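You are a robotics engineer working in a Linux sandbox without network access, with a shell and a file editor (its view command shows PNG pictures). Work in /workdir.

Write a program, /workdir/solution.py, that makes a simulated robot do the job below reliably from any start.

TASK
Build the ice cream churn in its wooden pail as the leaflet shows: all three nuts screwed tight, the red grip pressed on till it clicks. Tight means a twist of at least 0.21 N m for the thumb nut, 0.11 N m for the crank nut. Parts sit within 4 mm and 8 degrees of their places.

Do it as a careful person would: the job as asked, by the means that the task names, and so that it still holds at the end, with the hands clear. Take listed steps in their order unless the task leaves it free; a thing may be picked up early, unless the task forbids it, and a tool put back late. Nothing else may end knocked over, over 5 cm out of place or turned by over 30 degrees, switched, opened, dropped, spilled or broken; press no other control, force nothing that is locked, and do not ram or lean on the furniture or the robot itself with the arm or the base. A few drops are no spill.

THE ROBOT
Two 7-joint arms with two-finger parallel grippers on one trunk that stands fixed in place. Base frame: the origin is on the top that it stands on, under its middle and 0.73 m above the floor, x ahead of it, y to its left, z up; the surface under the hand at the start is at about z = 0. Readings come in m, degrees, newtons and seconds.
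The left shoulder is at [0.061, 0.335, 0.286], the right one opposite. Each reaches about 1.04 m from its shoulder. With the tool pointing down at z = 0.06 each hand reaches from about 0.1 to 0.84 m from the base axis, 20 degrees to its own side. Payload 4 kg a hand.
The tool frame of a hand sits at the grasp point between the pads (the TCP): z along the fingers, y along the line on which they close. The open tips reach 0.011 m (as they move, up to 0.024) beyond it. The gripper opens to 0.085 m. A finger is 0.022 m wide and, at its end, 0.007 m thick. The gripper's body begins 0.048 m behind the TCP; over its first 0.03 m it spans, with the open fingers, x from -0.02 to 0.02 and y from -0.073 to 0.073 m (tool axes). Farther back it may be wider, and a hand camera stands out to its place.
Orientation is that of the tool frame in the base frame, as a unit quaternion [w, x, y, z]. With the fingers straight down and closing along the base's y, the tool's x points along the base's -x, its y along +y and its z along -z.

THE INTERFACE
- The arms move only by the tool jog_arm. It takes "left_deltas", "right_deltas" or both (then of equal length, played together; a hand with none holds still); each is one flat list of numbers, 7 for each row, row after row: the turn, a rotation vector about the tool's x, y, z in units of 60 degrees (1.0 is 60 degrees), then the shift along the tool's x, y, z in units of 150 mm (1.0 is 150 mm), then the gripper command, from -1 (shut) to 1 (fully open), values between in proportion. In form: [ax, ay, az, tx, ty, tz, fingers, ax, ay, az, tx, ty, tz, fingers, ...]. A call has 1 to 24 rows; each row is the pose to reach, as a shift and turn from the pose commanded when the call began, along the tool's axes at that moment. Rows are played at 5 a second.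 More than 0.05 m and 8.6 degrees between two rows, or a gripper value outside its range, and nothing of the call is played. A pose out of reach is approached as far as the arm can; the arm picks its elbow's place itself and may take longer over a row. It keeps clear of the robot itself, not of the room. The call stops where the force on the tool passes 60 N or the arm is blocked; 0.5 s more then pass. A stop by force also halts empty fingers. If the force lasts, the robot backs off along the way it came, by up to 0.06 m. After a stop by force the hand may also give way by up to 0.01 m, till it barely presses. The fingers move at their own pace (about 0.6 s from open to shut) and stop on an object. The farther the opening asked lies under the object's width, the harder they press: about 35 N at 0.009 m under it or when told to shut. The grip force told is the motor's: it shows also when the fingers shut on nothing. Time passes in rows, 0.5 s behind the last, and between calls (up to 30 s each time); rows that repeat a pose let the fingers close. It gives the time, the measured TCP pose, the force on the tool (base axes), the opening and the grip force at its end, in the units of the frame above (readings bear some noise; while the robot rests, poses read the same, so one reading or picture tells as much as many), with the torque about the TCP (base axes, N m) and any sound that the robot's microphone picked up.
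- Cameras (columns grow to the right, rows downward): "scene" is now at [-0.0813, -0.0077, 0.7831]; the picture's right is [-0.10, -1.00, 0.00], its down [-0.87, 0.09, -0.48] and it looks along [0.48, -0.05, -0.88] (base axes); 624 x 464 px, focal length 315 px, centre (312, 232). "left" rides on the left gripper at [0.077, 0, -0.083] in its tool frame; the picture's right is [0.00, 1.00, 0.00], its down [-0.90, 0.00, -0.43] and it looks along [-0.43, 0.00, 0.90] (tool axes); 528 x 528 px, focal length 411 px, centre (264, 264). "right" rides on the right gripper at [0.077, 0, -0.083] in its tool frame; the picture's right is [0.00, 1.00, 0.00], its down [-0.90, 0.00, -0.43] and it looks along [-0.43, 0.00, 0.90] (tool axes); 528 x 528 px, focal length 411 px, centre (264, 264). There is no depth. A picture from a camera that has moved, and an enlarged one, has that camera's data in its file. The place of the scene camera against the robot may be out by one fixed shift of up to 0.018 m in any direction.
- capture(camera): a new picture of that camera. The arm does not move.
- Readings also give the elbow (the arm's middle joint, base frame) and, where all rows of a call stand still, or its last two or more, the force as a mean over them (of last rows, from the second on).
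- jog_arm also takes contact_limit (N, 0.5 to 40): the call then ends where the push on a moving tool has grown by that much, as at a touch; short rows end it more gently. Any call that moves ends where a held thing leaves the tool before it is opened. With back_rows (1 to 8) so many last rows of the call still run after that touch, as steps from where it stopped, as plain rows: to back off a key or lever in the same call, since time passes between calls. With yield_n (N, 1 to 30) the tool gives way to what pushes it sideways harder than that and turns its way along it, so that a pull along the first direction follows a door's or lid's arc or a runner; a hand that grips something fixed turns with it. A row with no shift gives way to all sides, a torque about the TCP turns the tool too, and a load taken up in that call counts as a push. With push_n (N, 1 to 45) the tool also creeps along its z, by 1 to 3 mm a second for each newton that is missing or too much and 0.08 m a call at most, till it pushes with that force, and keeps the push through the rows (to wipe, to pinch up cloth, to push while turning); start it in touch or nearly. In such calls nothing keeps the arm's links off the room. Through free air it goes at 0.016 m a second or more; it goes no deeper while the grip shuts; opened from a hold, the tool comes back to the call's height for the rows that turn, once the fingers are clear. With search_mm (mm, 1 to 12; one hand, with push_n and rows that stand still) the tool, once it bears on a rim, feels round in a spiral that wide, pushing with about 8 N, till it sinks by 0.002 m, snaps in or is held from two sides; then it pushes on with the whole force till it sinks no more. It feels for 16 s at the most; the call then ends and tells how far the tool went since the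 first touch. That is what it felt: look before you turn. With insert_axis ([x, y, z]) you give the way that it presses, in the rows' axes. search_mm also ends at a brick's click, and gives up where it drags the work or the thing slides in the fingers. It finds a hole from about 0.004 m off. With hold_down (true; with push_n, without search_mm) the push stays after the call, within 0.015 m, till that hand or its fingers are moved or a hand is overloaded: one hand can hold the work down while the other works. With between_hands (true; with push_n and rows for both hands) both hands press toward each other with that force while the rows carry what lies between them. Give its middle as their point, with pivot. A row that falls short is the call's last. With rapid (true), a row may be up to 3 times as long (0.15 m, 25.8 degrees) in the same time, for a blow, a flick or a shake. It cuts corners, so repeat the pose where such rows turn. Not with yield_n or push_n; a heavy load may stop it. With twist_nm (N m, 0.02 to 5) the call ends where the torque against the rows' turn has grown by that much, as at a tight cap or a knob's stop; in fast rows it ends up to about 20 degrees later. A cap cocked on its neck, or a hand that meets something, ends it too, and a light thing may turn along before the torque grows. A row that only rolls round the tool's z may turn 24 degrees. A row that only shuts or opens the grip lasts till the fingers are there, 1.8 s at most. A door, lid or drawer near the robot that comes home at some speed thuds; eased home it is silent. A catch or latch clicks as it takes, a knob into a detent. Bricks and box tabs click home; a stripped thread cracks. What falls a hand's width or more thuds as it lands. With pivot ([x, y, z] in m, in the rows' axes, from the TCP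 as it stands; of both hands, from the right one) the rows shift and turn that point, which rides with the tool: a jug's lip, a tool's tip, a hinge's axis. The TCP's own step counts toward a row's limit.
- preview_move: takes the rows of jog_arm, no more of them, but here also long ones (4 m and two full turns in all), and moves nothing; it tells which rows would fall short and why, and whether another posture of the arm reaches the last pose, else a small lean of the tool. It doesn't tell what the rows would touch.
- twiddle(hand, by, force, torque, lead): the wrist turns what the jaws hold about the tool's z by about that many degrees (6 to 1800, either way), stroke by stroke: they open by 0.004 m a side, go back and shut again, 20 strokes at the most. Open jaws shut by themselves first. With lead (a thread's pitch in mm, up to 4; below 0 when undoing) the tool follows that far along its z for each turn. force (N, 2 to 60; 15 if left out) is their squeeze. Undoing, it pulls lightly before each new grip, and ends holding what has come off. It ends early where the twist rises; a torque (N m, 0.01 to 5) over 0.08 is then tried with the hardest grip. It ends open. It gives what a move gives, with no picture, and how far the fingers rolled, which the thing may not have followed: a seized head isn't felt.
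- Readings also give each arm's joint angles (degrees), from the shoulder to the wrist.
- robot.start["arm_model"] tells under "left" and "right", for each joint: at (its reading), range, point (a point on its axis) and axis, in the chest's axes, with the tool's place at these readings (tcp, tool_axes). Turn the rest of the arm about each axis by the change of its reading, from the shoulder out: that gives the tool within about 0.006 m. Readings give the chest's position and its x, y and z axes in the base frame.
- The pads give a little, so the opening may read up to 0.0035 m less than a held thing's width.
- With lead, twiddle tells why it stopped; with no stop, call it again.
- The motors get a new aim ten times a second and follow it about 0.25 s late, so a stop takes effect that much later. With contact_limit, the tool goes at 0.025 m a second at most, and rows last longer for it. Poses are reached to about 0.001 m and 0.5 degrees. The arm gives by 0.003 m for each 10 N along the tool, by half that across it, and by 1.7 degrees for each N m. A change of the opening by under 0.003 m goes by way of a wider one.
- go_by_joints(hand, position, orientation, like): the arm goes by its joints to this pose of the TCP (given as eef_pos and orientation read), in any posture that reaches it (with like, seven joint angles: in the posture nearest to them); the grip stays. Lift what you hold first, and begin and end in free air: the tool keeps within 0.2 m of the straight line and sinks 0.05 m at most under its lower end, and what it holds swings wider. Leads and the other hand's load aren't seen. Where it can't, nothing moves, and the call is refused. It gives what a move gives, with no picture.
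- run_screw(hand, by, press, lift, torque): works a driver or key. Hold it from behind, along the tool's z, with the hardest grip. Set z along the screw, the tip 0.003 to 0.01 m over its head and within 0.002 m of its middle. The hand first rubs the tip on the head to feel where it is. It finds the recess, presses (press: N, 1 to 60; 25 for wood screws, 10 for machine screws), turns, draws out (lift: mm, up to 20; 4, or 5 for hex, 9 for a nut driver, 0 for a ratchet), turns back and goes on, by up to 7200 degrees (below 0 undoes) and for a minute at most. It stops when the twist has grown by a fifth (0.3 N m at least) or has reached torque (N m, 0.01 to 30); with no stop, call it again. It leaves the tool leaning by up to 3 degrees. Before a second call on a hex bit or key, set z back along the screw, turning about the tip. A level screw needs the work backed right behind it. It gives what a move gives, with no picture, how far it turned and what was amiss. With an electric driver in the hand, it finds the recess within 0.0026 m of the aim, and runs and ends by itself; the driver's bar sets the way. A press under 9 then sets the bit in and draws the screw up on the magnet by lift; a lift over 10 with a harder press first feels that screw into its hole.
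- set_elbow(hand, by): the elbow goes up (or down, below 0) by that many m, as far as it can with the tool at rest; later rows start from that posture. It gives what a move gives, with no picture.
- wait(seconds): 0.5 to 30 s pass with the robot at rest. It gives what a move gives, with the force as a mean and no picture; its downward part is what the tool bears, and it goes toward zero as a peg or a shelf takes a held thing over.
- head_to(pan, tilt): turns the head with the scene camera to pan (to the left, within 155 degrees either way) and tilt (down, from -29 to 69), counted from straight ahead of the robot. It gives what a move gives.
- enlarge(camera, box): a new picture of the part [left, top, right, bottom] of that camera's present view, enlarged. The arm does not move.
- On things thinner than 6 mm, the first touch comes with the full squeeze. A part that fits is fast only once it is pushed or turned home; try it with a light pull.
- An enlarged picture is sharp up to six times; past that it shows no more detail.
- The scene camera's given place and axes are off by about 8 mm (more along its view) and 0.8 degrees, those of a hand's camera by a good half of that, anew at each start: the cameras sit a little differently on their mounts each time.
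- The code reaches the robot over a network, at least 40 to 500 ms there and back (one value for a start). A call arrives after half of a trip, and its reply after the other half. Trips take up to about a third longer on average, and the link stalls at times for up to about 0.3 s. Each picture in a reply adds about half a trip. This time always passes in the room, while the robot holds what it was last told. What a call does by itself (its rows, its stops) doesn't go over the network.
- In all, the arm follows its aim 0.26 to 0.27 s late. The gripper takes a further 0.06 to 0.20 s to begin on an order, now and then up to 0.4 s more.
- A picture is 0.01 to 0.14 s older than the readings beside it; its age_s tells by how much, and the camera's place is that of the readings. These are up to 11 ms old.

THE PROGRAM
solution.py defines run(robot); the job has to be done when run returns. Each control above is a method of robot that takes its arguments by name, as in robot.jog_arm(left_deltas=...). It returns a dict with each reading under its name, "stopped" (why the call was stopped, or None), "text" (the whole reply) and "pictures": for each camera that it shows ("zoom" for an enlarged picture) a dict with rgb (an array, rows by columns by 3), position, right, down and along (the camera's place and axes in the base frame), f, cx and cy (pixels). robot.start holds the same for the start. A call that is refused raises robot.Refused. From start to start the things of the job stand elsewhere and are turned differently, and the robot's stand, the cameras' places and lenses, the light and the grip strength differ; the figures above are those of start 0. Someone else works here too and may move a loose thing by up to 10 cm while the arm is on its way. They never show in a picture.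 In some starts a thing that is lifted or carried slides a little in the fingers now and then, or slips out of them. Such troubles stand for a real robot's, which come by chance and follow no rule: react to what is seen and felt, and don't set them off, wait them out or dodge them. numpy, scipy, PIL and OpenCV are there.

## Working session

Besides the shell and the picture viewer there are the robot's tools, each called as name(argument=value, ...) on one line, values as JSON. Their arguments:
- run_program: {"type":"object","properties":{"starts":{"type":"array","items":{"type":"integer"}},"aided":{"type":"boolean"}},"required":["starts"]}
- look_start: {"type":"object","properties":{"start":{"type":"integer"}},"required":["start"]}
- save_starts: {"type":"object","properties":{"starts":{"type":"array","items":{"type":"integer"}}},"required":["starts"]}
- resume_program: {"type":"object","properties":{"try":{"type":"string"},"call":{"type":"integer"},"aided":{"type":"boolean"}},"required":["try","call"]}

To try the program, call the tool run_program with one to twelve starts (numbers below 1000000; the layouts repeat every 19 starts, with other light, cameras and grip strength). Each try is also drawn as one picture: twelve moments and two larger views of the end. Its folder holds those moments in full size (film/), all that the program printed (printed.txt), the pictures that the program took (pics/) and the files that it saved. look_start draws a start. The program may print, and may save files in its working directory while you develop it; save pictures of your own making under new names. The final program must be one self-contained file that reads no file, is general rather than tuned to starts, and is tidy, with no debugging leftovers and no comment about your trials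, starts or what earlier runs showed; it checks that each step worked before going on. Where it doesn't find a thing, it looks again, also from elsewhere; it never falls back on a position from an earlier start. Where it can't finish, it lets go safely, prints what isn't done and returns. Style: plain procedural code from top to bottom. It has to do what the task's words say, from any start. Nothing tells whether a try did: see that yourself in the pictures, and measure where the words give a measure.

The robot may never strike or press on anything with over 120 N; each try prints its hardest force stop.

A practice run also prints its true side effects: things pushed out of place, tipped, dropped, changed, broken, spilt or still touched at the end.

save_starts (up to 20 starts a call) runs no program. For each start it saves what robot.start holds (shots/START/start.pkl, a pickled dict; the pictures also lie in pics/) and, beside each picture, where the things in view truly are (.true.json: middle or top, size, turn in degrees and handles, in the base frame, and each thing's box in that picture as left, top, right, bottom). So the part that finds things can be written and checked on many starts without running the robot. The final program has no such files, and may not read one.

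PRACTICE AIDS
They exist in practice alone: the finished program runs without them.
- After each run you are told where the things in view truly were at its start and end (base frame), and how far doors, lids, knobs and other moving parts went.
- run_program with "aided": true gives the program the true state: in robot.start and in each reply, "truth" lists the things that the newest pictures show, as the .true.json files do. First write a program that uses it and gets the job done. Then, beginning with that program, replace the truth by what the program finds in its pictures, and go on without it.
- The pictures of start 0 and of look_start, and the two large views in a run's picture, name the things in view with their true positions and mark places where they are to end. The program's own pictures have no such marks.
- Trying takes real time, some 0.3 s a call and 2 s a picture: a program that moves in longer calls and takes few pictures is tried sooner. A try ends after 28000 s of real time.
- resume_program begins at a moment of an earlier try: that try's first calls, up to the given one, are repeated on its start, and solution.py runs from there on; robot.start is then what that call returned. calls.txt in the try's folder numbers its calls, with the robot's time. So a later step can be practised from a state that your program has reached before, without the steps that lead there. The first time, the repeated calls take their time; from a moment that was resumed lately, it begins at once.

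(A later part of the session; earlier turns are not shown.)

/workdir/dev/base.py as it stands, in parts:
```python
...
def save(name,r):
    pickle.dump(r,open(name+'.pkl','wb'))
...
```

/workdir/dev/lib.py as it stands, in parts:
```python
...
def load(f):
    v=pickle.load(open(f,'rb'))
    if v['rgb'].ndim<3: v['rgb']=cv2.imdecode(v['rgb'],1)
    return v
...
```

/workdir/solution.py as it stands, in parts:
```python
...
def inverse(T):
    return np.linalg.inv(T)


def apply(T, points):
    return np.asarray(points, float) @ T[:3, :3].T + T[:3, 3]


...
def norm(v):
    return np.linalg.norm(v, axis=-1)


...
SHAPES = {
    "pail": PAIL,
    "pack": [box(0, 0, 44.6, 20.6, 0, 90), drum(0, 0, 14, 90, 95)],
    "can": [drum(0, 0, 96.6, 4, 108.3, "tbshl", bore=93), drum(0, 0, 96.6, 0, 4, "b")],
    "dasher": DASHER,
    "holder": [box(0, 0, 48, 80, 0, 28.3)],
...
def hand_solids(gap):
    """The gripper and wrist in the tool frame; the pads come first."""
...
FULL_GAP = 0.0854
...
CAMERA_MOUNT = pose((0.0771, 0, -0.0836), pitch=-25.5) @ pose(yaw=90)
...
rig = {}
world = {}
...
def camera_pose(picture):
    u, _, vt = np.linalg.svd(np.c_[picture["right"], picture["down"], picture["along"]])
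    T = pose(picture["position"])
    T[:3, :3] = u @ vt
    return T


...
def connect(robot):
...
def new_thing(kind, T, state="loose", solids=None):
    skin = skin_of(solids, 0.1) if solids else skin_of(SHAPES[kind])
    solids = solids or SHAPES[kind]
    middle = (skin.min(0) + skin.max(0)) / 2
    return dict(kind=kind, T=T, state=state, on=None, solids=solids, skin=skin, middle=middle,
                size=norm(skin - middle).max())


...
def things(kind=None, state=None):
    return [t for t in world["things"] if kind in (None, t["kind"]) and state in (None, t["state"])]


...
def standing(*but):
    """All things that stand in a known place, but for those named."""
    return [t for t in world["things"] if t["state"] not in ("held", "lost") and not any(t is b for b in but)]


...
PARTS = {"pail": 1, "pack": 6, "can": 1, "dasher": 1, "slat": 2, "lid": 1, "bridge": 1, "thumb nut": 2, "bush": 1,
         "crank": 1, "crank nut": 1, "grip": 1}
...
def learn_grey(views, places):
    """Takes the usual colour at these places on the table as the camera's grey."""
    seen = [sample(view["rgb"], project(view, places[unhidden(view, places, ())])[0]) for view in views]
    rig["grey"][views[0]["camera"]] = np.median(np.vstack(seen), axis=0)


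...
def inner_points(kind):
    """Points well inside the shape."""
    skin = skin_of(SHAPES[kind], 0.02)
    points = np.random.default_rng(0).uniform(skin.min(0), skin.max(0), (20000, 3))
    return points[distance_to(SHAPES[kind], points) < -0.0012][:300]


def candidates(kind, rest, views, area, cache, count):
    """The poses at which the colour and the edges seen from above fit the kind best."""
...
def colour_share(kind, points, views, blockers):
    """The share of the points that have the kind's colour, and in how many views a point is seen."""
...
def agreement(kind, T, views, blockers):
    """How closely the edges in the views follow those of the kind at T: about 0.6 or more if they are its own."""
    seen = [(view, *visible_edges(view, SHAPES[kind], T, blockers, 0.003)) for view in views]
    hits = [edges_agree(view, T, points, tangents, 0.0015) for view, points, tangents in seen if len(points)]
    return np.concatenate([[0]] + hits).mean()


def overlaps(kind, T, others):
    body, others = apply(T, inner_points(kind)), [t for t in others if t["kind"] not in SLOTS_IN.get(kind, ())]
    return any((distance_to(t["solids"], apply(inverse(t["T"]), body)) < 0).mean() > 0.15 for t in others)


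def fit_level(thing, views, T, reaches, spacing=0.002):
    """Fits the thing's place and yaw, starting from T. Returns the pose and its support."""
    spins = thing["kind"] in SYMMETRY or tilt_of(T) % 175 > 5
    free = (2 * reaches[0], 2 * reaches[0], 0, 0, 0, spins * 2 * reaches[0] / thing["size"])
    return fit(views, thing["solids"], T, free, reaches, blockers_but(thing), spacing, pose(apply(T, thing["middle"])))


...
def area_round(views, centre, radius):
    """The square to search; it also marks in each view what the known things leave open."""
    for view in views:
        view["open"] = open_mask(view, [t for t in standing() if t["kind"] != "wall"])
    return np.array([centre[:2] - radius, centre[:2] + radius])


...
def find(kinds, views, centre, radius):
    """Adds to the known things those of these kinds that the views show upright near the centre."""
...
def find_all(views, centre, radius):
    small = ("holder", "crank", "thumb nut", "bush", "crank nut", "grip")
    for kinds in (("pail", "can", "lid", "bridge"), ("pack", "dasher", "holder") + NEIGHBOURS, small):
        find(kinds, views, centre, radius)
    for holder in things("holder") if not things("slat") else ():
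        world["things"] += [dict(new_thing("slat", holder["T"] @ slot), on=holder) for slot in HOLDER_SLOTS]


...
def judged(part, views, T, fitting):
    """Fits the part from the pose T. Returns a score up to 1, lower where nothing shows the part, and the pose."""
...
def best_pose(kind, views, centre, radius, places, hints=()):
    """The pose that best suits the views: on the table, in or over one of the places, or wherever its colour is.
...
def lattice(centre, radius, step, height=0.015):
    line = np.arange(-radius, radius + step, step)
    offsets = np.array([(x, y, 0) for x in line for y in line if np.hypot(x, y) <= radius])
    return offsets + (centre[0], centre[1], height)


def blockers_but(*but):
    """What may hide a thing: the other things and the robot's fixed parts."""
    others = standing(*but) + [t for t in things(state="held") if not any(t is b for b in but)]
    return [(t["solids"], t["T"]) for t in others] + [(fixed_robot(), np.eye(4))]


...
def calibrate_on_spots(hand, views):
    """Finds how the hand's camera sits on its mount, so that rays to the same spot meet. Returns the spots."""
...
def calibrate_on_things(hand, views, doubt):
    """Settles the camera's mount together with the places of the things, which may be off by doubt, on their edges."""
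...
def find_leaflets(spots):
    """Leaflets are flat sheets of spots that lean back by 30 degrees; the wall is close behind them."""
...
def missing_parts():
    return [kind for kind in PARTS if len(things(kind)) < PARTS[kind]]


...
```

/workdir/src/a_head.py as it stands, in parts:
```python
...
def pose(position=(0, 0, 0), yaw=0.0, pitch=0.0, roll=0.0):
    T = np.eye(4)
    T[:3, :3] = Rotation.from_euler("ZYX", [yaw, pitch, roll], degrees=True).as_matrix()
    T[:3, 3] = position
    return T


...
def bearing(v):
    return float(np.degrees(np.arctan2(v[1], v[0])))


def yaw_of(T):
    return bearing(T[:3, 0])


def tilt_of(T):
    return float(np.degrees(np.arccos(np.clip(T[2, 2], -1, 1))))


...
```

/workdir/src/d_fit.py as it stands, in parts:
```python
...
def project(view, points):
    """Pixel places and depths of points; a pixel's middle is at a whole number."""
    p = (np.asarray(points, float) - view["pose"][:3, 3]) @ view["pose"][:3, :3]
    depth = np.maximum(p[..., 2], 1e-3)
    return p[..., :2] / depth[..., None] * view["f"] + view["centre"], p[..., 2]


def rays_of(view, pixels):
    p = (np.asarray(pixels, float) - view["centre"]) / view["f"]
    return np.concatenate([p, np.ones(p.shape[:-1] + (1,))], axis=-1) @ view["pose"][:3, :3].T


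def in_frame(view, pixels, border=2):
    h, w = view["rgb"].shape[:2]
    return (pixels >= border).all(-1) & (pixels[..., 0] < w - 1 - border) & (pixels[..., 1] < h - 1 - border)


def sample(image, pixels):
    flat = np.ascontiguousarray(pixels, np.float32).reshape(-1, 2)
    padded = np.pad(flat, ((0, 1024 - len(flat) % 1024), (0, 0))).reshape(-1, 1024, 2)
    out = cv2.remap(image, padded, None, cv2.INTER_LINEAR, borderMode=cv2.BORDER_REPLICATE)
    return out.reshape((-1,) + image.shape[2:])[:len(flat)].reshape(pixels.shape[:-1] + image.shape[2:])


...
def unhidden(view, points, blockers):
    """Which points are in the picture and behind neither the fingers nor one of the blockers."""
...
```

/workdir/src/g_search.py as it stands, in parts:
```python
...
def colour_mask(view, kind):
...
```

View /workdir/view/a.png

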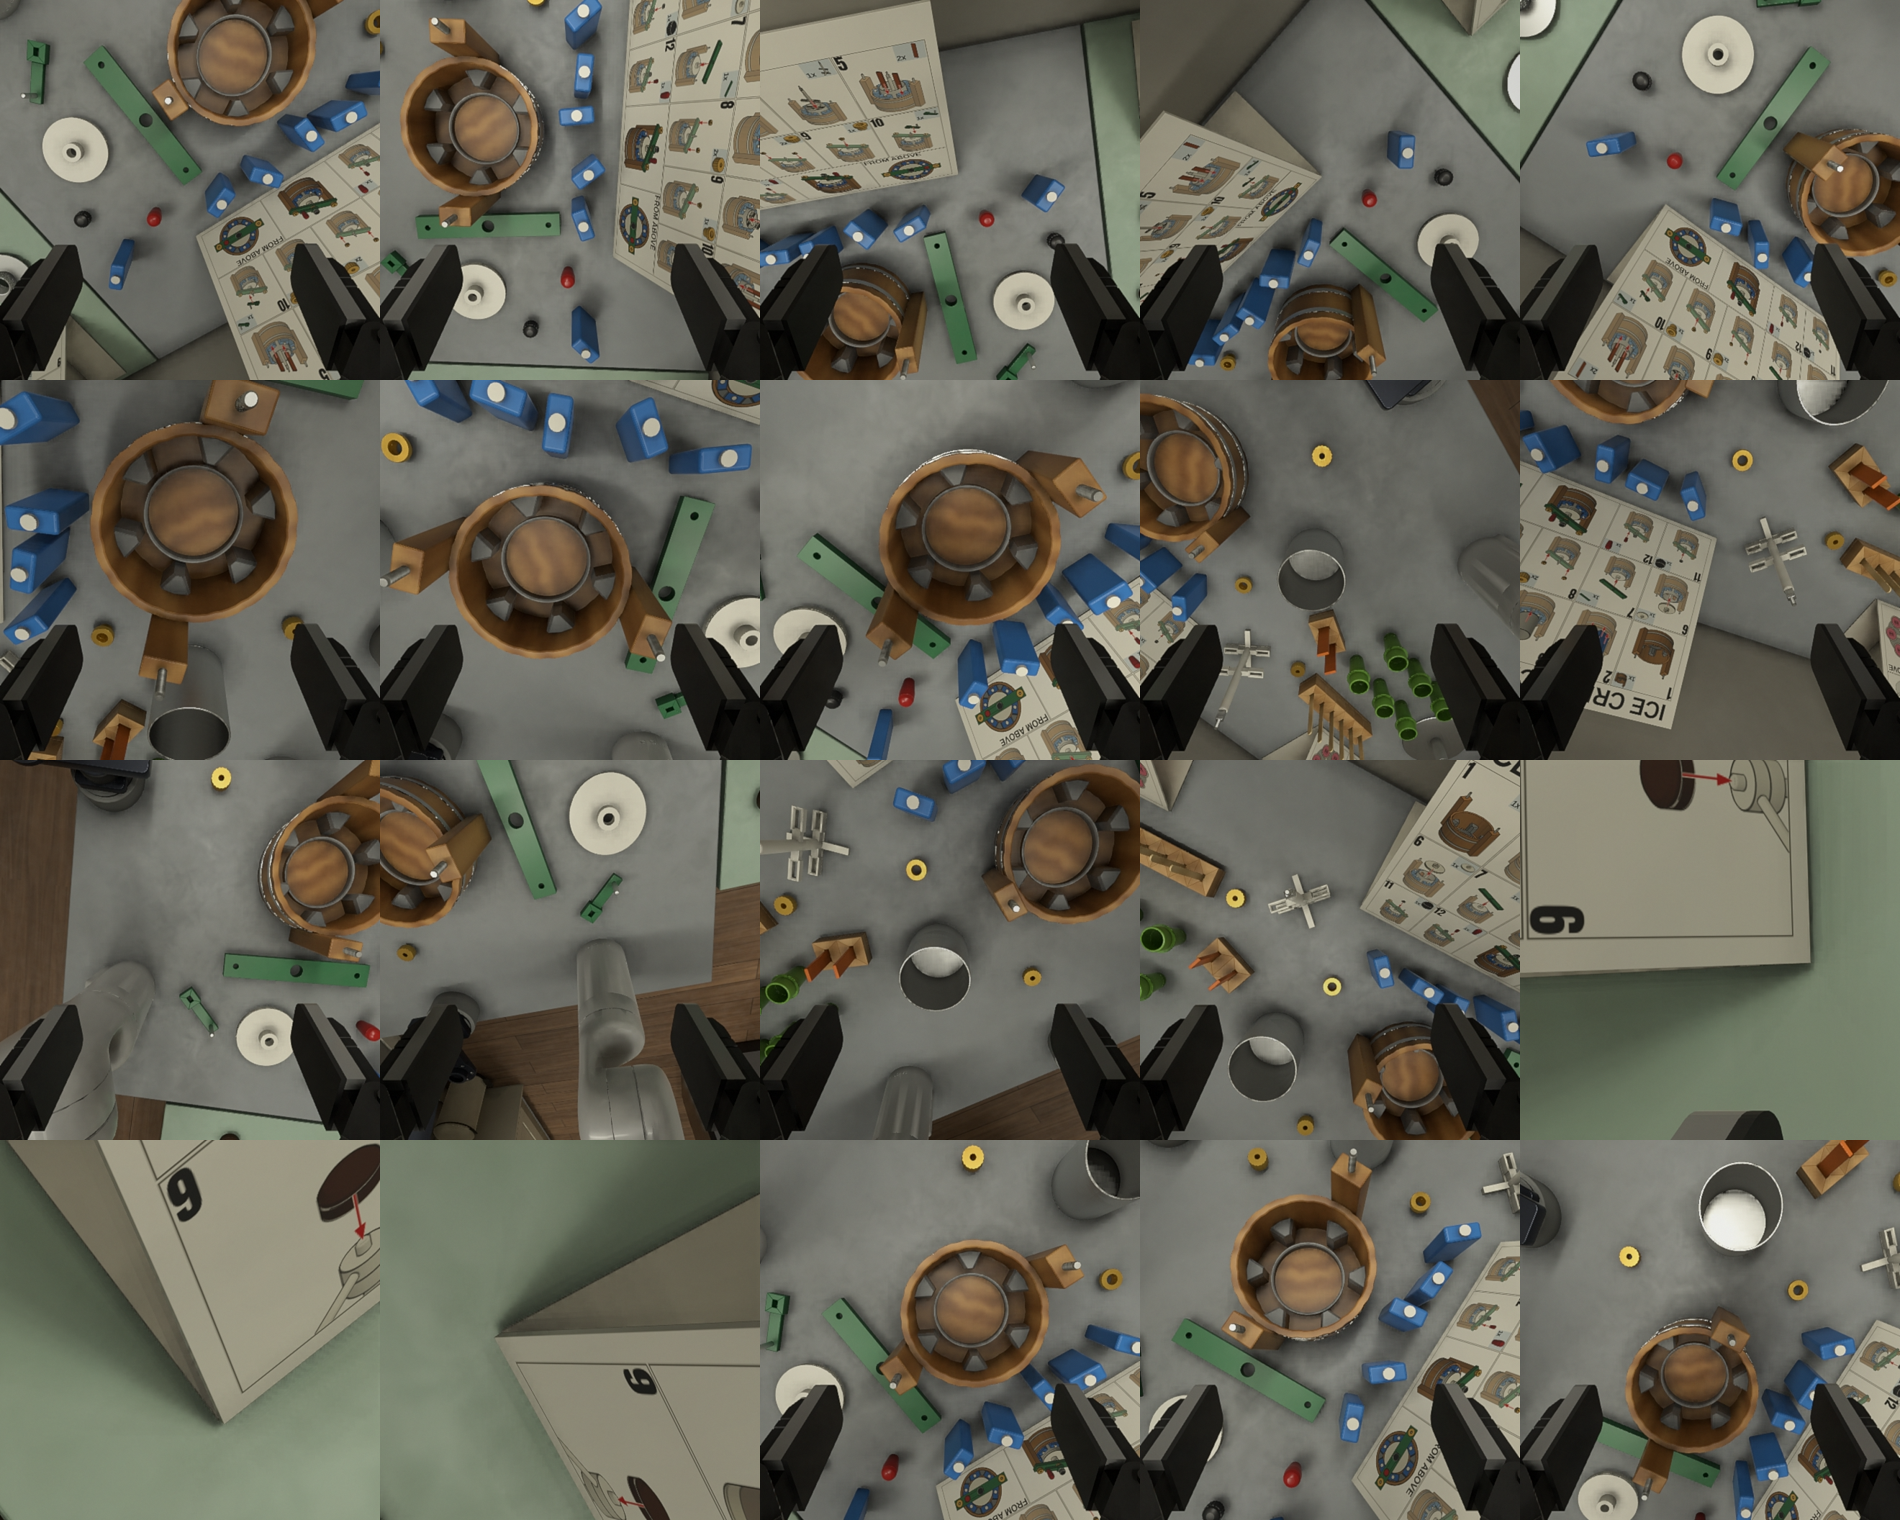

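```bash
cd /workdir; cat runs/046_start153/pics/005_right.json; cat > dev/rp.py <<'EOF'
"replay pictures of a final-build run offline"
import json,glob,pickle,sys,time,types
from PIL import Image
exec(open('/workdir/'+(sys.argv[1] if len(sys.argv)>1 else 'solution.py')).read())
np.set_printoptions(precision=3,suppress=True,linewidth=200)
def pic(run,n):
    f=glob.glob(f'/workdir/runs/{run}/pics/{n:03d}_*.png'); f=[x for x in f if 'scene' not in x and (n or 'right' in x)][0]
    d=json.load(open(f[:-3]+'json')); d['rgb']=np.array(Image.open(f).convert('RGB')); return d
def setup(run):
    st=pickle.load(open('/workdir/shots/1/start.pkl','rb'))
    for c in ('left','right','scene'):
        f=f'/workdir/runs/{run}/pics/000_{c}.png'; d=json.load(open(f[:-3]+'json')); d['rgb']=np.array(Image.open(f).convert('RGB')); st['pictures'][c]=d
    connect(types.SimpleNamespace(start=st))
def view_of(run,n,camera='right',gap=FULL_GAP):
    picture=pic(run,n); given=camera_pose(picture)
    view = dict(camera=camera, rgb=picture["rgb"], given=given, pose=given @ rig["mount"][camera], f=picture["f"], centre=np.array([picture["cx"], picture["cy"]]) - 0.5, cache={}, zoom=picture["f"] / rig["lens"][camera]["f"],n=n)
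    view["tool"] = given @ inverse(CAMERA_MOUNT); view["fingers"] = [(hand_solids(gap)[:9], view["tool"])]
    return view
def resurvey(run,ns,centre):
    setup(run); views=[view_of(run,n) for n in ns]; centre=np.array(centre)
    learn_grey(views,lattice(centre,0.4,0.03)); spots=calibrate_on_spots('right',views)
    find(['pail'],views,centre,0.3); find_all(views,centre,0.56); calibrate_on_things('right',views,0.003)
    world['things']+=find_leaflets(spots); things('pail')[0]['state']='placed'
    world.update(views=views, field=np.array([t["T"][:2, 3] for t in world["things"] if t["kind"] in PARTS]))
    return views
EOF
cat > /tmp/t1.py <<'EOF'
exec(open('/workdir/dev/rp.py').read())
t0=time.time()
views=resurvey('046_start153',[5,8,11,13,16,20,23,26,29,31,34,37,40,42],(0.336,-0.101,0))
print(time.time()-t0,rig['grey'],[(t['kind'],t['T'][:2,3]) for t in things()],missing_parts())
centre=np.array((0.336,-0.101,0))
area,cache=area_round(views,centre,0.56),{}
kind='thumb nut';blockers=blockers_but()
for s,T in candidates(kind,np.eye(4),views,area,cache,10):
    ov=overlaps(kind,T,standing())
    T, support = fit_level(new_thing(kind, T), views, T, (0.005, 0.003, 0.002), 0.003)
    colour, seen = colour_share(kind, apply(T, inner_points(kind)[:80]), views, blockers)
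    around = lattice(T[:3, 3], 0.05 + norm(inner_points(kind)[:, :2]).max(), 0.02, 0)
    table = colour_share("table", around, views, blockers + [(SHAPES[kind], T)])[0]
    print(round(float(s),3),T[:2,3],ov,np.array([support,agreement(kind,T,views,blockers),seen,colour,table]), judged(new_thing(kind,np.eye(4)),views,T,fit_level)[0])
pickle.dump((dict(rig,robot=None),world),open('/tmp/w153.pkl','wb'))
t0=time.time();print(best_pose(kind,views,centre,0.6,[]),time.time()-t0)
EOF
python3 /tmp/t1.py
```

```text
{"position": [0.3411, -0.1807, 0.4856], "right": [0.559, 0.8292, 0.0009], "down": [0.7888, -0.5322, 0.3073], "along": [0.2553, -0.1711, -0.9516], "f": 410.9, "cx": 264.0, "cy": 264.0, "age_s": 0.03}45.975566387176514 {'right': array([107., 105.,  97.])} [('pail', array([ 0.336, -0.101])), ('bridge', array([ 0.335, -0.26 ])), ('lid', array([ 0.309, -0.384])), ('can', array([0.28 , 0.132])), ('holder', array([0.362, 0.264])), ('pack', array([ 0.502, -0.43 ])), ('dasher', array([0.515, 0.198])), ('pack', array([ 0.494, -0.155])), ('pack', array([ 0.475, -0.079])), ('pack', array([ 0.483, -0.026])), ('pack', array([ 0.49 , -0.228])), ('mould', array([0.28 , 0.359])), ('pack', array([0.479, 0.043])), ('mould', array([0.28 , 0.439])), ('mould', array([0.365, 0.359])), ('mould', array([0.364, 0.44 ])), ('rack', array([0.475, 0.366])), ('bush', array([0.412, 0.091])), ('thumb nut', array([0.166, 0.016])), ('grip', array([ 0.471, -0.342])), ('crank', array([ 0.167, -0.333])), ('crank nut', array([ 0.407, -0.453])), ('slat', array([0.37 , 0.283])), ('slat', array([0.355, 0.246])), ('leaflet', array([ 0.543, -0.095])), ('wall', array([ 0.543, -0.095]))] ['thumb nut']
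0.107 [ 0.766 -0.238] True [0. 0. 0. 0. 0.] 0.0
0.103 [ 0.787 -0.229] True [0. 0. 0. 0. 0.] 0.0
0.096 [ 0.576 -0.625] False [0.427 0.082 1.962 0.952 0.181] 0.31724299880333856
0.072 [ 0.595 -0.64 ] False [0.285 0.032 1.113 0.997 0.081] 0.19717495517112632
0.056 [ 0.683 -0.622] False [0.269 0.021 1.325 0.839 0.   ] 0.18290678949566183
0.054 [ 0.596 -0.625] False [0.337 0.045 1.55  0.898 0.102] 0.26622546809392156
0.051 [ 0.662 -0.622] False [0.254 0.028 1.212 0.811 0.   ] 0.19479087652236599
0.051 [ 0.766 -0.277] True [0. 0. 0. 0. 0.] 0.0
0.046 [ 0.658 -0.275] False [0.28  0.009 1.    0.312 0.686] 0.0930798118765835
0.046 [ 0.635 -0.622] False [0.238 0.031 1.125 0.802 0.019] 0.20060236147900373
(np.float64(0.5971845659150448), array([[-0.413, -0.623, -0.664,  0.582],
       [ 0.086, -0.753,  0.653,  0.457],
       [-0.906,  0.213,  0.365,  0.019],
       [ 0.   ,  0.   ,  0.   ,  1.   ]])) 18.86790680885315
```

```bash
cd /workdir; cat > /tmp/t2.py <<'EOF'
exec(open('/workdir/dev/rp.py').read())
r,w=pickle.load(open('/tmp/w153.pkl','rb')); rig.update(r); world.update(w); views=world['views']
kind='thumb nut';blockers=blockers_but()
v=[v for v in views if v['n']==42][0]
d=rays_of(v,np.array([(1235-1140)/380*528,(898-760)/380*528])); p=v['pose'][:3,3]+d*(0.018-v['pose'][2,3])/d[2]; print(p)
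T,s=fit_level(new_thing(kind,pose()),views,pose((p[0],p[1],0)),(0.005,0.003,0.002),0.003); print(T[:3,3],s,agreement(kind,T,views,blockers))
around = lattice(T[:3, 3], 0.05 + norm(inner_points(kind)[:, :2]).max(), 0.02, 0)
print(colour_share(kind, apply(T, inner_points(kind)[:80]), views, blockers),colour_share("table", around, views, blockers + [(SHAPES[kind], T)]),overlaps(kind,T,standing()))
area=area_round(views,T[:3,3],0.06)
print([(round(float(s),2),P[:2,3]) for s,P in candidates(kind,np.eye(4),views,area,{},3)])
for v in views:
    pts=apply(T,inner_points(kind)[:80]); k=unhidden(v,pts,blockers)
    if k.any():
        colour_mask(v,kind); px=project(v,pts[k])[0]
        print(v['n'],k.mean(),sample(colour_mask(v,kind),px).mean(),sample(v['open'],px).mean(),np.median(sample(v['cache']['hsv'],px),axis=0))
    elif in_frame(v,project(v,pts)[0]).any(): print(v['n'],'hidden',sample(v['open'],project(v,pts)[0]).mean())
for nm,P in (('leaf',(0.576,-0.625,0.01)),('nut1',(0.166,0.016,0.012)),('bush',(0.412,0.091,0.015))):
  for v in views:
    pts=np.array([P])+np.array([[.009,0,0],[-.009,0,0],[0,.009,0],[0,-.009,0]])
    if unhidden(v,pts,()).all(): colour_mask(v,kind); print(nm,v['n'],np.median(sample(v['cache']['hsv'],project(v,pts)[0]),axis=0))
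W=Image.new('RGB',(4*480,480))
for k,n in enumerate((11,13,42,34)):
    v=[v for v in views if v['n']==n][0]; im=v['rgb'].copy(); im[colour_mask(v,kind)>0]=(255,0,255); W.paste(Image.fromarray(im).resize((480,480)),(k*480,0))
W.save('view/a.png')
EOF
python3 /tmp/t2.py
```

```text
[0.469 0.297 0.018]
[0.469 0.297 0.   ] 0.0 0.0
(0.0, 0.0) (0.989453136920929, 2.5806451612903225) True
[]
20 hidden 0.0
29 hidden 0.0
31 hidden 0.0
40 hidden 0.0
42 hidden 0.0
leaf 5 [45.939  0.166  0.707]
leaf 13 [48.087  0.133  0.859]
nut1 29 [45.037  0.603  1.947]
nut1 34 [49.448  0.5    2.169]
nut1 37 [41.467  0.656  1.065]
nut1 40 [42.856  0.635  1.533]
nut1 42 [42.22   0.657  1.232]
bush 13 [41.213  0.67   1.08 ]
bush 20 [41.052  0.657  1.166]
bush 23 [42.521  0.631  1.741]
bush 29 [42.122  0.635  1.285]
bush 31 [43.628  0.574  1.773]
bush 40 [47.766  0.506  1.888]
bush 42 [52.931  0.42   1.908]
```

View /workdir/view/a.png

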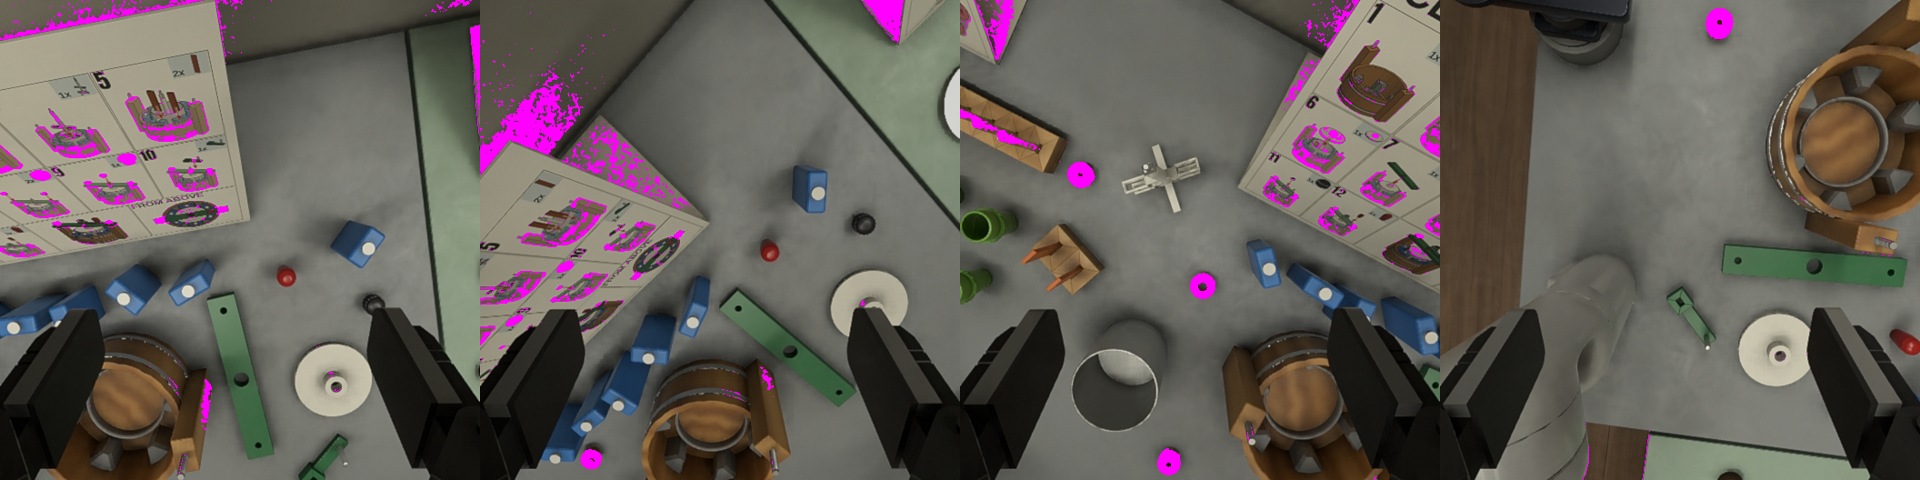

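```bash
cd /workdir; nproc; cat > /tmp/t3.py <<'EOF'
exec(open('/workdir/dev/rp.py').read())
r,w=pickle.load(open('/tmp/w153.pkl','rb')); rig.update(r); world.update(w); views=world['views']
world['things']=[t for t in things() if t['kind'] in ('pail','can','lid','bridge')]
centre=np.array((0.336,-0.101,0)); blockers=blockers_but()
for rad in (0.56,0.75):
  area,cache=area_round(views,centre,rad),{}
  kind='rack'
  for s,T in candidates(kind,np.eye(4),views,area,cache,6):
    T0=T
    T, support = fit_level(new_thing(kind, T), views, T, (0.005, 0.003, 0.002), 0.003)
    colour, seen = colour_share(kind, apply(T, inner_points(kind)[:80]), views, blockers)
    around = lattice(T[:3, 3], 0.05 + norm(inner_points(kind)[:, :2]).max(), 0.02, 0)
    table = colour_share("table", around, views, blockers + [(SHAPES[kind], T)])[0]
    print(round(float(s),3),T0[:2,3],T[:2,3],round(yaw_of(T)),np.array([support,agreement(kind,T,views,blockers),seen,colour,table]))
EOF
cat > /tmp/t4.py <<'EOF'
exec(open('/workdir/dev/rp.py').read())
run='046_start157'
views=resurvey(run,[5,8,11,13,16,20,23,26,28,33,37,39,42,46],(0.28,-0.3,0))
rig['calibrated']={'right'}
pickle.dump((dict(rig,robot=None),world),open('/tmp/w157.pkl','wb'))
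print([(t['kind'],t['T'][:2,3]) for t in things()],missing_parts())
pack=min(things('pack'),key=lambda t:t['T'][0,3]); print(pack['T'][:3,3],yaw_of(pack['T']))
for n in (53,56,58,81,83):
    v=view_of(run,n,gap=0.05 if n in(56,58,83) else 0.08); print(n,v['tool'][:3,3],'closing line',bearing(v['tool'][:3,1]),'tilt',180-tilt_of(v['tool']))
    if n!=58:
        T,s=fit_level(pack,[v],pack['T'],(0.008,0.004,0.002,0.001)); print('   pack',T[:3,3],yaw_of(T),s)
EOF
(python3 /tmp/t3.py > /tmp/o3 2>&1 &) ; python3 /tmp/t4.py; cat /tmp/o3
```

```text
2
[('pail', array([ 0.28 , -0.299])), ('bridge', array([ 0.357, -0.465])), ('lid', array([ 0.308, -0.607])), ('can', array([ 0.197, -0.068])), ('pack', array([ 0.147, -0.323])), ('pack', array([ 0.457, -0.402])), ('pack', array([ 0.433, -0.574])), ('holder', array([0.349, 0.037])), ('dasher', array([0.492, 0.04 ])), ('pack', array([ 0.429, -0.3  ])), ('pack', array([ 0.357, -0.126])), ('pack', array([ 0.503, -0.579])), ('mould', array([0.315, 0.161])), ('mould', array([0.23 , 0.161])), ('mould', array([0.315, 0.241])), ('rack', array([0.425, 0.226])), ('mould', array([0.23 , 0.241])), ('grip', array([ 0.161, -0.634])), ('thumb nut', array([0.177, 0.024])), ('bush', array([ 0.42 , -0.109])), ('crank', array([ 0.146, -0.448])), ('thumb nut', array([ 0.303, -0.101])), ('crank nut', array([ 0.437, -0.641])), ('slat', array([0.351, 0.017])), ('slat', array([0.347, 0.056])), ('leaflet', array([ 0.495, -0.306])), ('wall', array([ 0.495, -0.306]))] []
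[ 0.147 -0.323  0.   ] 146.23619180048712
53 [ 0.156 -0.316  0.093] closing line -49.37950603759687 tilt 29.95589679356746
   pack [ 0.148 -0.324  0.   ] 145.9527451662848 0.8872452436928762
56 [ 0.156 -0.316  0.093] closing line -49.38337867846338 tilt 29.96905261970329
   pack [ 0.15  -0.322  0.   ] 144.9002311193755 0.820438710545978
58 [ 0.155 -0.315  0.205] closing line -34.550170234194134 tilt 29.972559134276537
81 [ 0.155 -0.317  0.092] closing line -53.685670859573854 tilt 30.16497911035745
   pack [ 0.147 -0.327  0.   ] 140.95068508984681 0.7378575874280219
83 [ 0.155 -0.317  0.092] closing line -53.69809408898279 tilt 30.10102964962661
   pack [ 0.147 -0.323  0.   ] 154.5900715635781 0.7882130559242468
0.255 [0.475 0.419] [0.475 0.418] 90 [0.604 0.351 2.438 0.632 0.757]
0.23 [0.475 0.386] [0.476 0.387] 90 [0.54  0.26  3.013 0.493 0.786]
0.203 [0.475 0.365] [0.475 0.366] 90 [0.635 0.347 3.413 0.466 0.804]
0.182 [0.475 0.44 ] [0.475 0.442] 90 [0.527 0.312 2.125 0.739 0.732]
0.124 [-0.056 -0.523] [-0.055 -0.525] 90 [0.447 0.217 0.887 0.395 0.471]
0.115 [-0.056 -0.55 ] [-0.056 -0.551] 90 [0.482 0.238 0.775 0.536 0.436]
0.424 [0.474 0.43 ] [0.475 0.431] 90 [0.941 0.67  2.288 0.677 0.768]
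0.358 [0.477 0.451] [0.476 0.449] 90 [0.64  0.348 1.988 0.73  0.704]
0.303 [0.474 0.409] [0.475 0.409] 90 [0.549 0.299 2.675 0.605 0.762]
0.262 [0.477 0.475] [0.475 0.478] 89 [0.6   0.277 1.65  0.672 0.644]
0.227 [0.474 0.382] [0.476 0.387] 90 [0.541 0.262 3.013 0.492 0.785]
0.185 [0.477 0.496] [0.476 0.494] 89 [0.726 0.464 1.413 0.591 0.641]
```

```bash
cd /workdir; cat dev/ed.py; grep -n -A22 "^def find_missing" src/j_build.py | cut -c1-150; grep -n -A24 "^def pick_up" src/j_build.py | cut -c1-150;  grep -n -A22 "^def turn_joints" src/f_move.py | cut -c1-150; grep -n -A50 "^def build" src/z_run.py | cut -c1-150; grep -n -A10 "^def find_all" src/g_search.py | cut -c1-150
```

```text
import os
def _p(f): return f if os.path.exists(f) else f'/workdir/src/{f}.py'
def sub(f,a,b,n=1):
    f=_p(f); s=open(f).read(); assert s.count(a)>=1,(f,a); open(f,'w').write(s.replace(a,b) if n==0 else s.replace(a,b,n))
def between(f,a,b,new):
    f=_p(f); s=open(f).read(); i=s.index(a); j=s.index(b,i) if b else len(s); open(f,'w').write(s[:i]+new+s[j:])
105:def find_missing(views, centre, radius):
106-    """Takes a close look wherever the views hint at a missing part, and notes the parts that are borne out."""
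107-    find(["holder"], views, centre, radius)
108-    find(NEIGHBOURS, views, centre, radius + 0.15)
109-    for kind in missing_parts():
110-        while kind in missing_parts():
111-            score, T = best_pose(kind, views, centre, radius, places_for(kind))
112-            say("hint", kind, round(score, 2), T is not None and show(T))  #DBG
113-            if score < 0.4:
114-                break
115-            hint = new_thing(kind, T)
116-            margin = 0.025 if score > 0.85 else np.clip(hint["size"], 0.025, 0.06)
117-            close = look_closely(hand_to_look_at(middle_of(hint)), outline_of(hint), margin)
118-            score, T = best_pose(kind, close, middle_of(hint), 0.015 + margin, places_for(kind), [T])
119-            say("close", kind, "v", close[0]["n"], round(score, 2), T is not None and show(T))  #DBG
120-            if score < 0.66:
121-                break
122-            add_part(kind, T)
123-
124-
125-def follow_pail(views):
126-    """Corrects the pail's pose, with all that is in it; searches for it if it has been moved."""
127-    pail, everything = things("pail")[0], world["things"]
192:def pick_up(plan):
193-    """Looks at the part from above and again with the fingers round it, takes it and lifts it."""
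194-    hand, part, grasp, at = plan["hand"], plan["part"], plan["grasp"], plan["pick"]
195-
196-    def before(height):
197-        return raised(part["T"] @ grasp.approach @ at["lead"], height)
198-
199-    set_fingers(hand, at["gap"])
200-    travel(hand, before(at["top"]), at["swivel"])
201-    check_surroundings(hand, part)
202-    way = [before(at["top"])] + [before(0)] * int(at["lead"][2, 3] < 0)
203-    short = lower(hand, way + [part["T"] @ grasp.approach])
204-    view = take_close(hand, outline_of(part))
205-    if short > 0.003:
206-        world["bumps"].append(part["T"] @ grasp.approach)
207-    if short > 0.003 or share_in_sight(part, view) > 0.1 and not refit(part, [view], (0.002, 0.001)):
208-        jog(hand, way[::-1])
209-        give_up_place(part)
210-    set_fingers(hand, max(grasp.width - 0.012, 0))
211-    error = inverse(tool(hand)) @ part["T"] @ grasp.approach
212-    part.update(state="held", on=None, width=grasp.width, origin=(part["T"], at),
213-                in_hand=pose(error[:3, 3] * (1, 0, 1)) @ inverse(grasp.hold))
214-    rig["held"][hand] = part
215-    say("  closed gap", round(gap_of(hand) * 1e3, 1), "force", reading(hand, "gripper_force"), show(error))  #DBG
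216-    check_hold(hand)
190:def turn_joints(hand, a, b, splits=3):
191-    """Runs the joints from a to b, in halves where that is far or the robot will not take it at once."""
192-    T = forward(hand, b)[0]
193-    x, y, z, w = Rotation.from_matrix(T[:3, :3]).as_quat()
194-    if np.abs(b - a)[:6].max() < 75:
195-        try:
196-            reply = call("go_by_joints", hand=hand, position=T[:3, 3].tolist(), orientation=[w, x, y, z],
197-                         like=b.tolist())
198-        except Trouble:
199-            if not splits:
200-                raise
201-            splits -= 1
202-        else:
203-            rig["aim"][hand] = T
204-            if np.abs(reading(hand, "joint angles") - b).max() > 8: say("leg", hand, b.round(), reading(hand, "joint angles").round())  #DBG
205-            if reply["stopped"]:
206-                raise Trouble(f"the {hand} arm was stopped on its way: {reply['stopped']}")
207-            return
208-    turn_joints(hand, a, (a + b) / 2, splits)
209-    turn_joints(hand, (a + b) / 2, b, splits)
210-
211-
212-def travel(hand, T, swivel=0):
45:def build():
46-    """Works through the steps. After a trouble it frees the hands and takes stock before it goes on."""
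47-    in_order, best, setbacks = True, 0, 0
48-    in_order &= not any(rig["held"].values())  #DBG
49-    while True:
50-        try:
51-            if not world["views"]:
52-                survey()
53-            if missing_parts() or not in_order:
54-                free_hands()
55-                take_stock(world.get("last seen", things("pail")[0]["T"][:3, 3]) * (1, 1, 0))
56-                world.pop("last seen", None)
57-                in_order = True
58-            step = next_step()
59-            if step is None:
60-                return
61-            keep_state(step[0].__name__)  #DBG
62-            step[0](*step[1:])
63-        except (Trouble, LookupError, ValueError) as trouble:
64-            say("TROUBLE", trouble, "" if isinstance(trouble, Trouble) else "CRASH " + __import__("traceback").format_exc())  #DBG
65-            keep_state("trouble")  #DBG
66-            print(f"Looking again: {trouble}.")
67-            in_order = False
68-            if setbacks >= 7 or rig["now"]["time"] > 3300: raise  #DBG
69-            if setbacks >= 12:
70-                raise Trouble(trouble)
71-        progress = len(things(state="placed")) + sum(bool(t.get("done")) for t in things())
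72-        best, setbacks = max(best, progress), 0 if progress > best else setbacks + 1
73-        if setbacks >= 9: raise Trouble("no progress")  #DBG
74-        if setbacks > 20:
75-            raise Trouble("the work does not get on")
76-
77-
78-def left_to_do():
79-    steps = [f"{kind} not in place" for kind in PARTS if len(things(kind, "placed")) < PARTS[kind]]
80-    steps += [f"{kind} not tight" for kind in NUTS if sum(bool(t.get("done")) for t in things(kind)) < PARTS[kind]]
81-    steps += [] if world["clicked"] else ["grip not pressed on"]
82-    return steps or ["crank not along the bridge"]
83-
84-
85-def clear_hands():
86-    """Sets down what the hands hold and takes them up, away from the work."""
87-    try:
88-        free_hands()
89-        for hand in HANDS:
90-            rise(hand, 0.36 - tool(hand)[2, 3])
91-    except Trouble as trouble:
92-        print("The hands are not clear:", trouble)
93-
94-
95-def run(robot):
241:def find_all(views, centre, radius):
242-    small = ("holder", "crank", "thumb nut", "bush", "crank nut", "grip")
243-    for kinds in (("pail", "can", "lid", "bridge"), ("pack", "dasher", "holder") + NEIGHBOURS, small):
244-        find(kinds, views, centre, radius)
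245-    for holder in things("holder") if not things("slat") else ():
246-        world["things"] += [dict(new_thing("slat", holder["T"] @ slot), on=holder) for slot in HOLDER_SLOTS]
247-
248-
249-# ---------------------------------------------------------------- finding a part that lies anyhow
250-
251-
```

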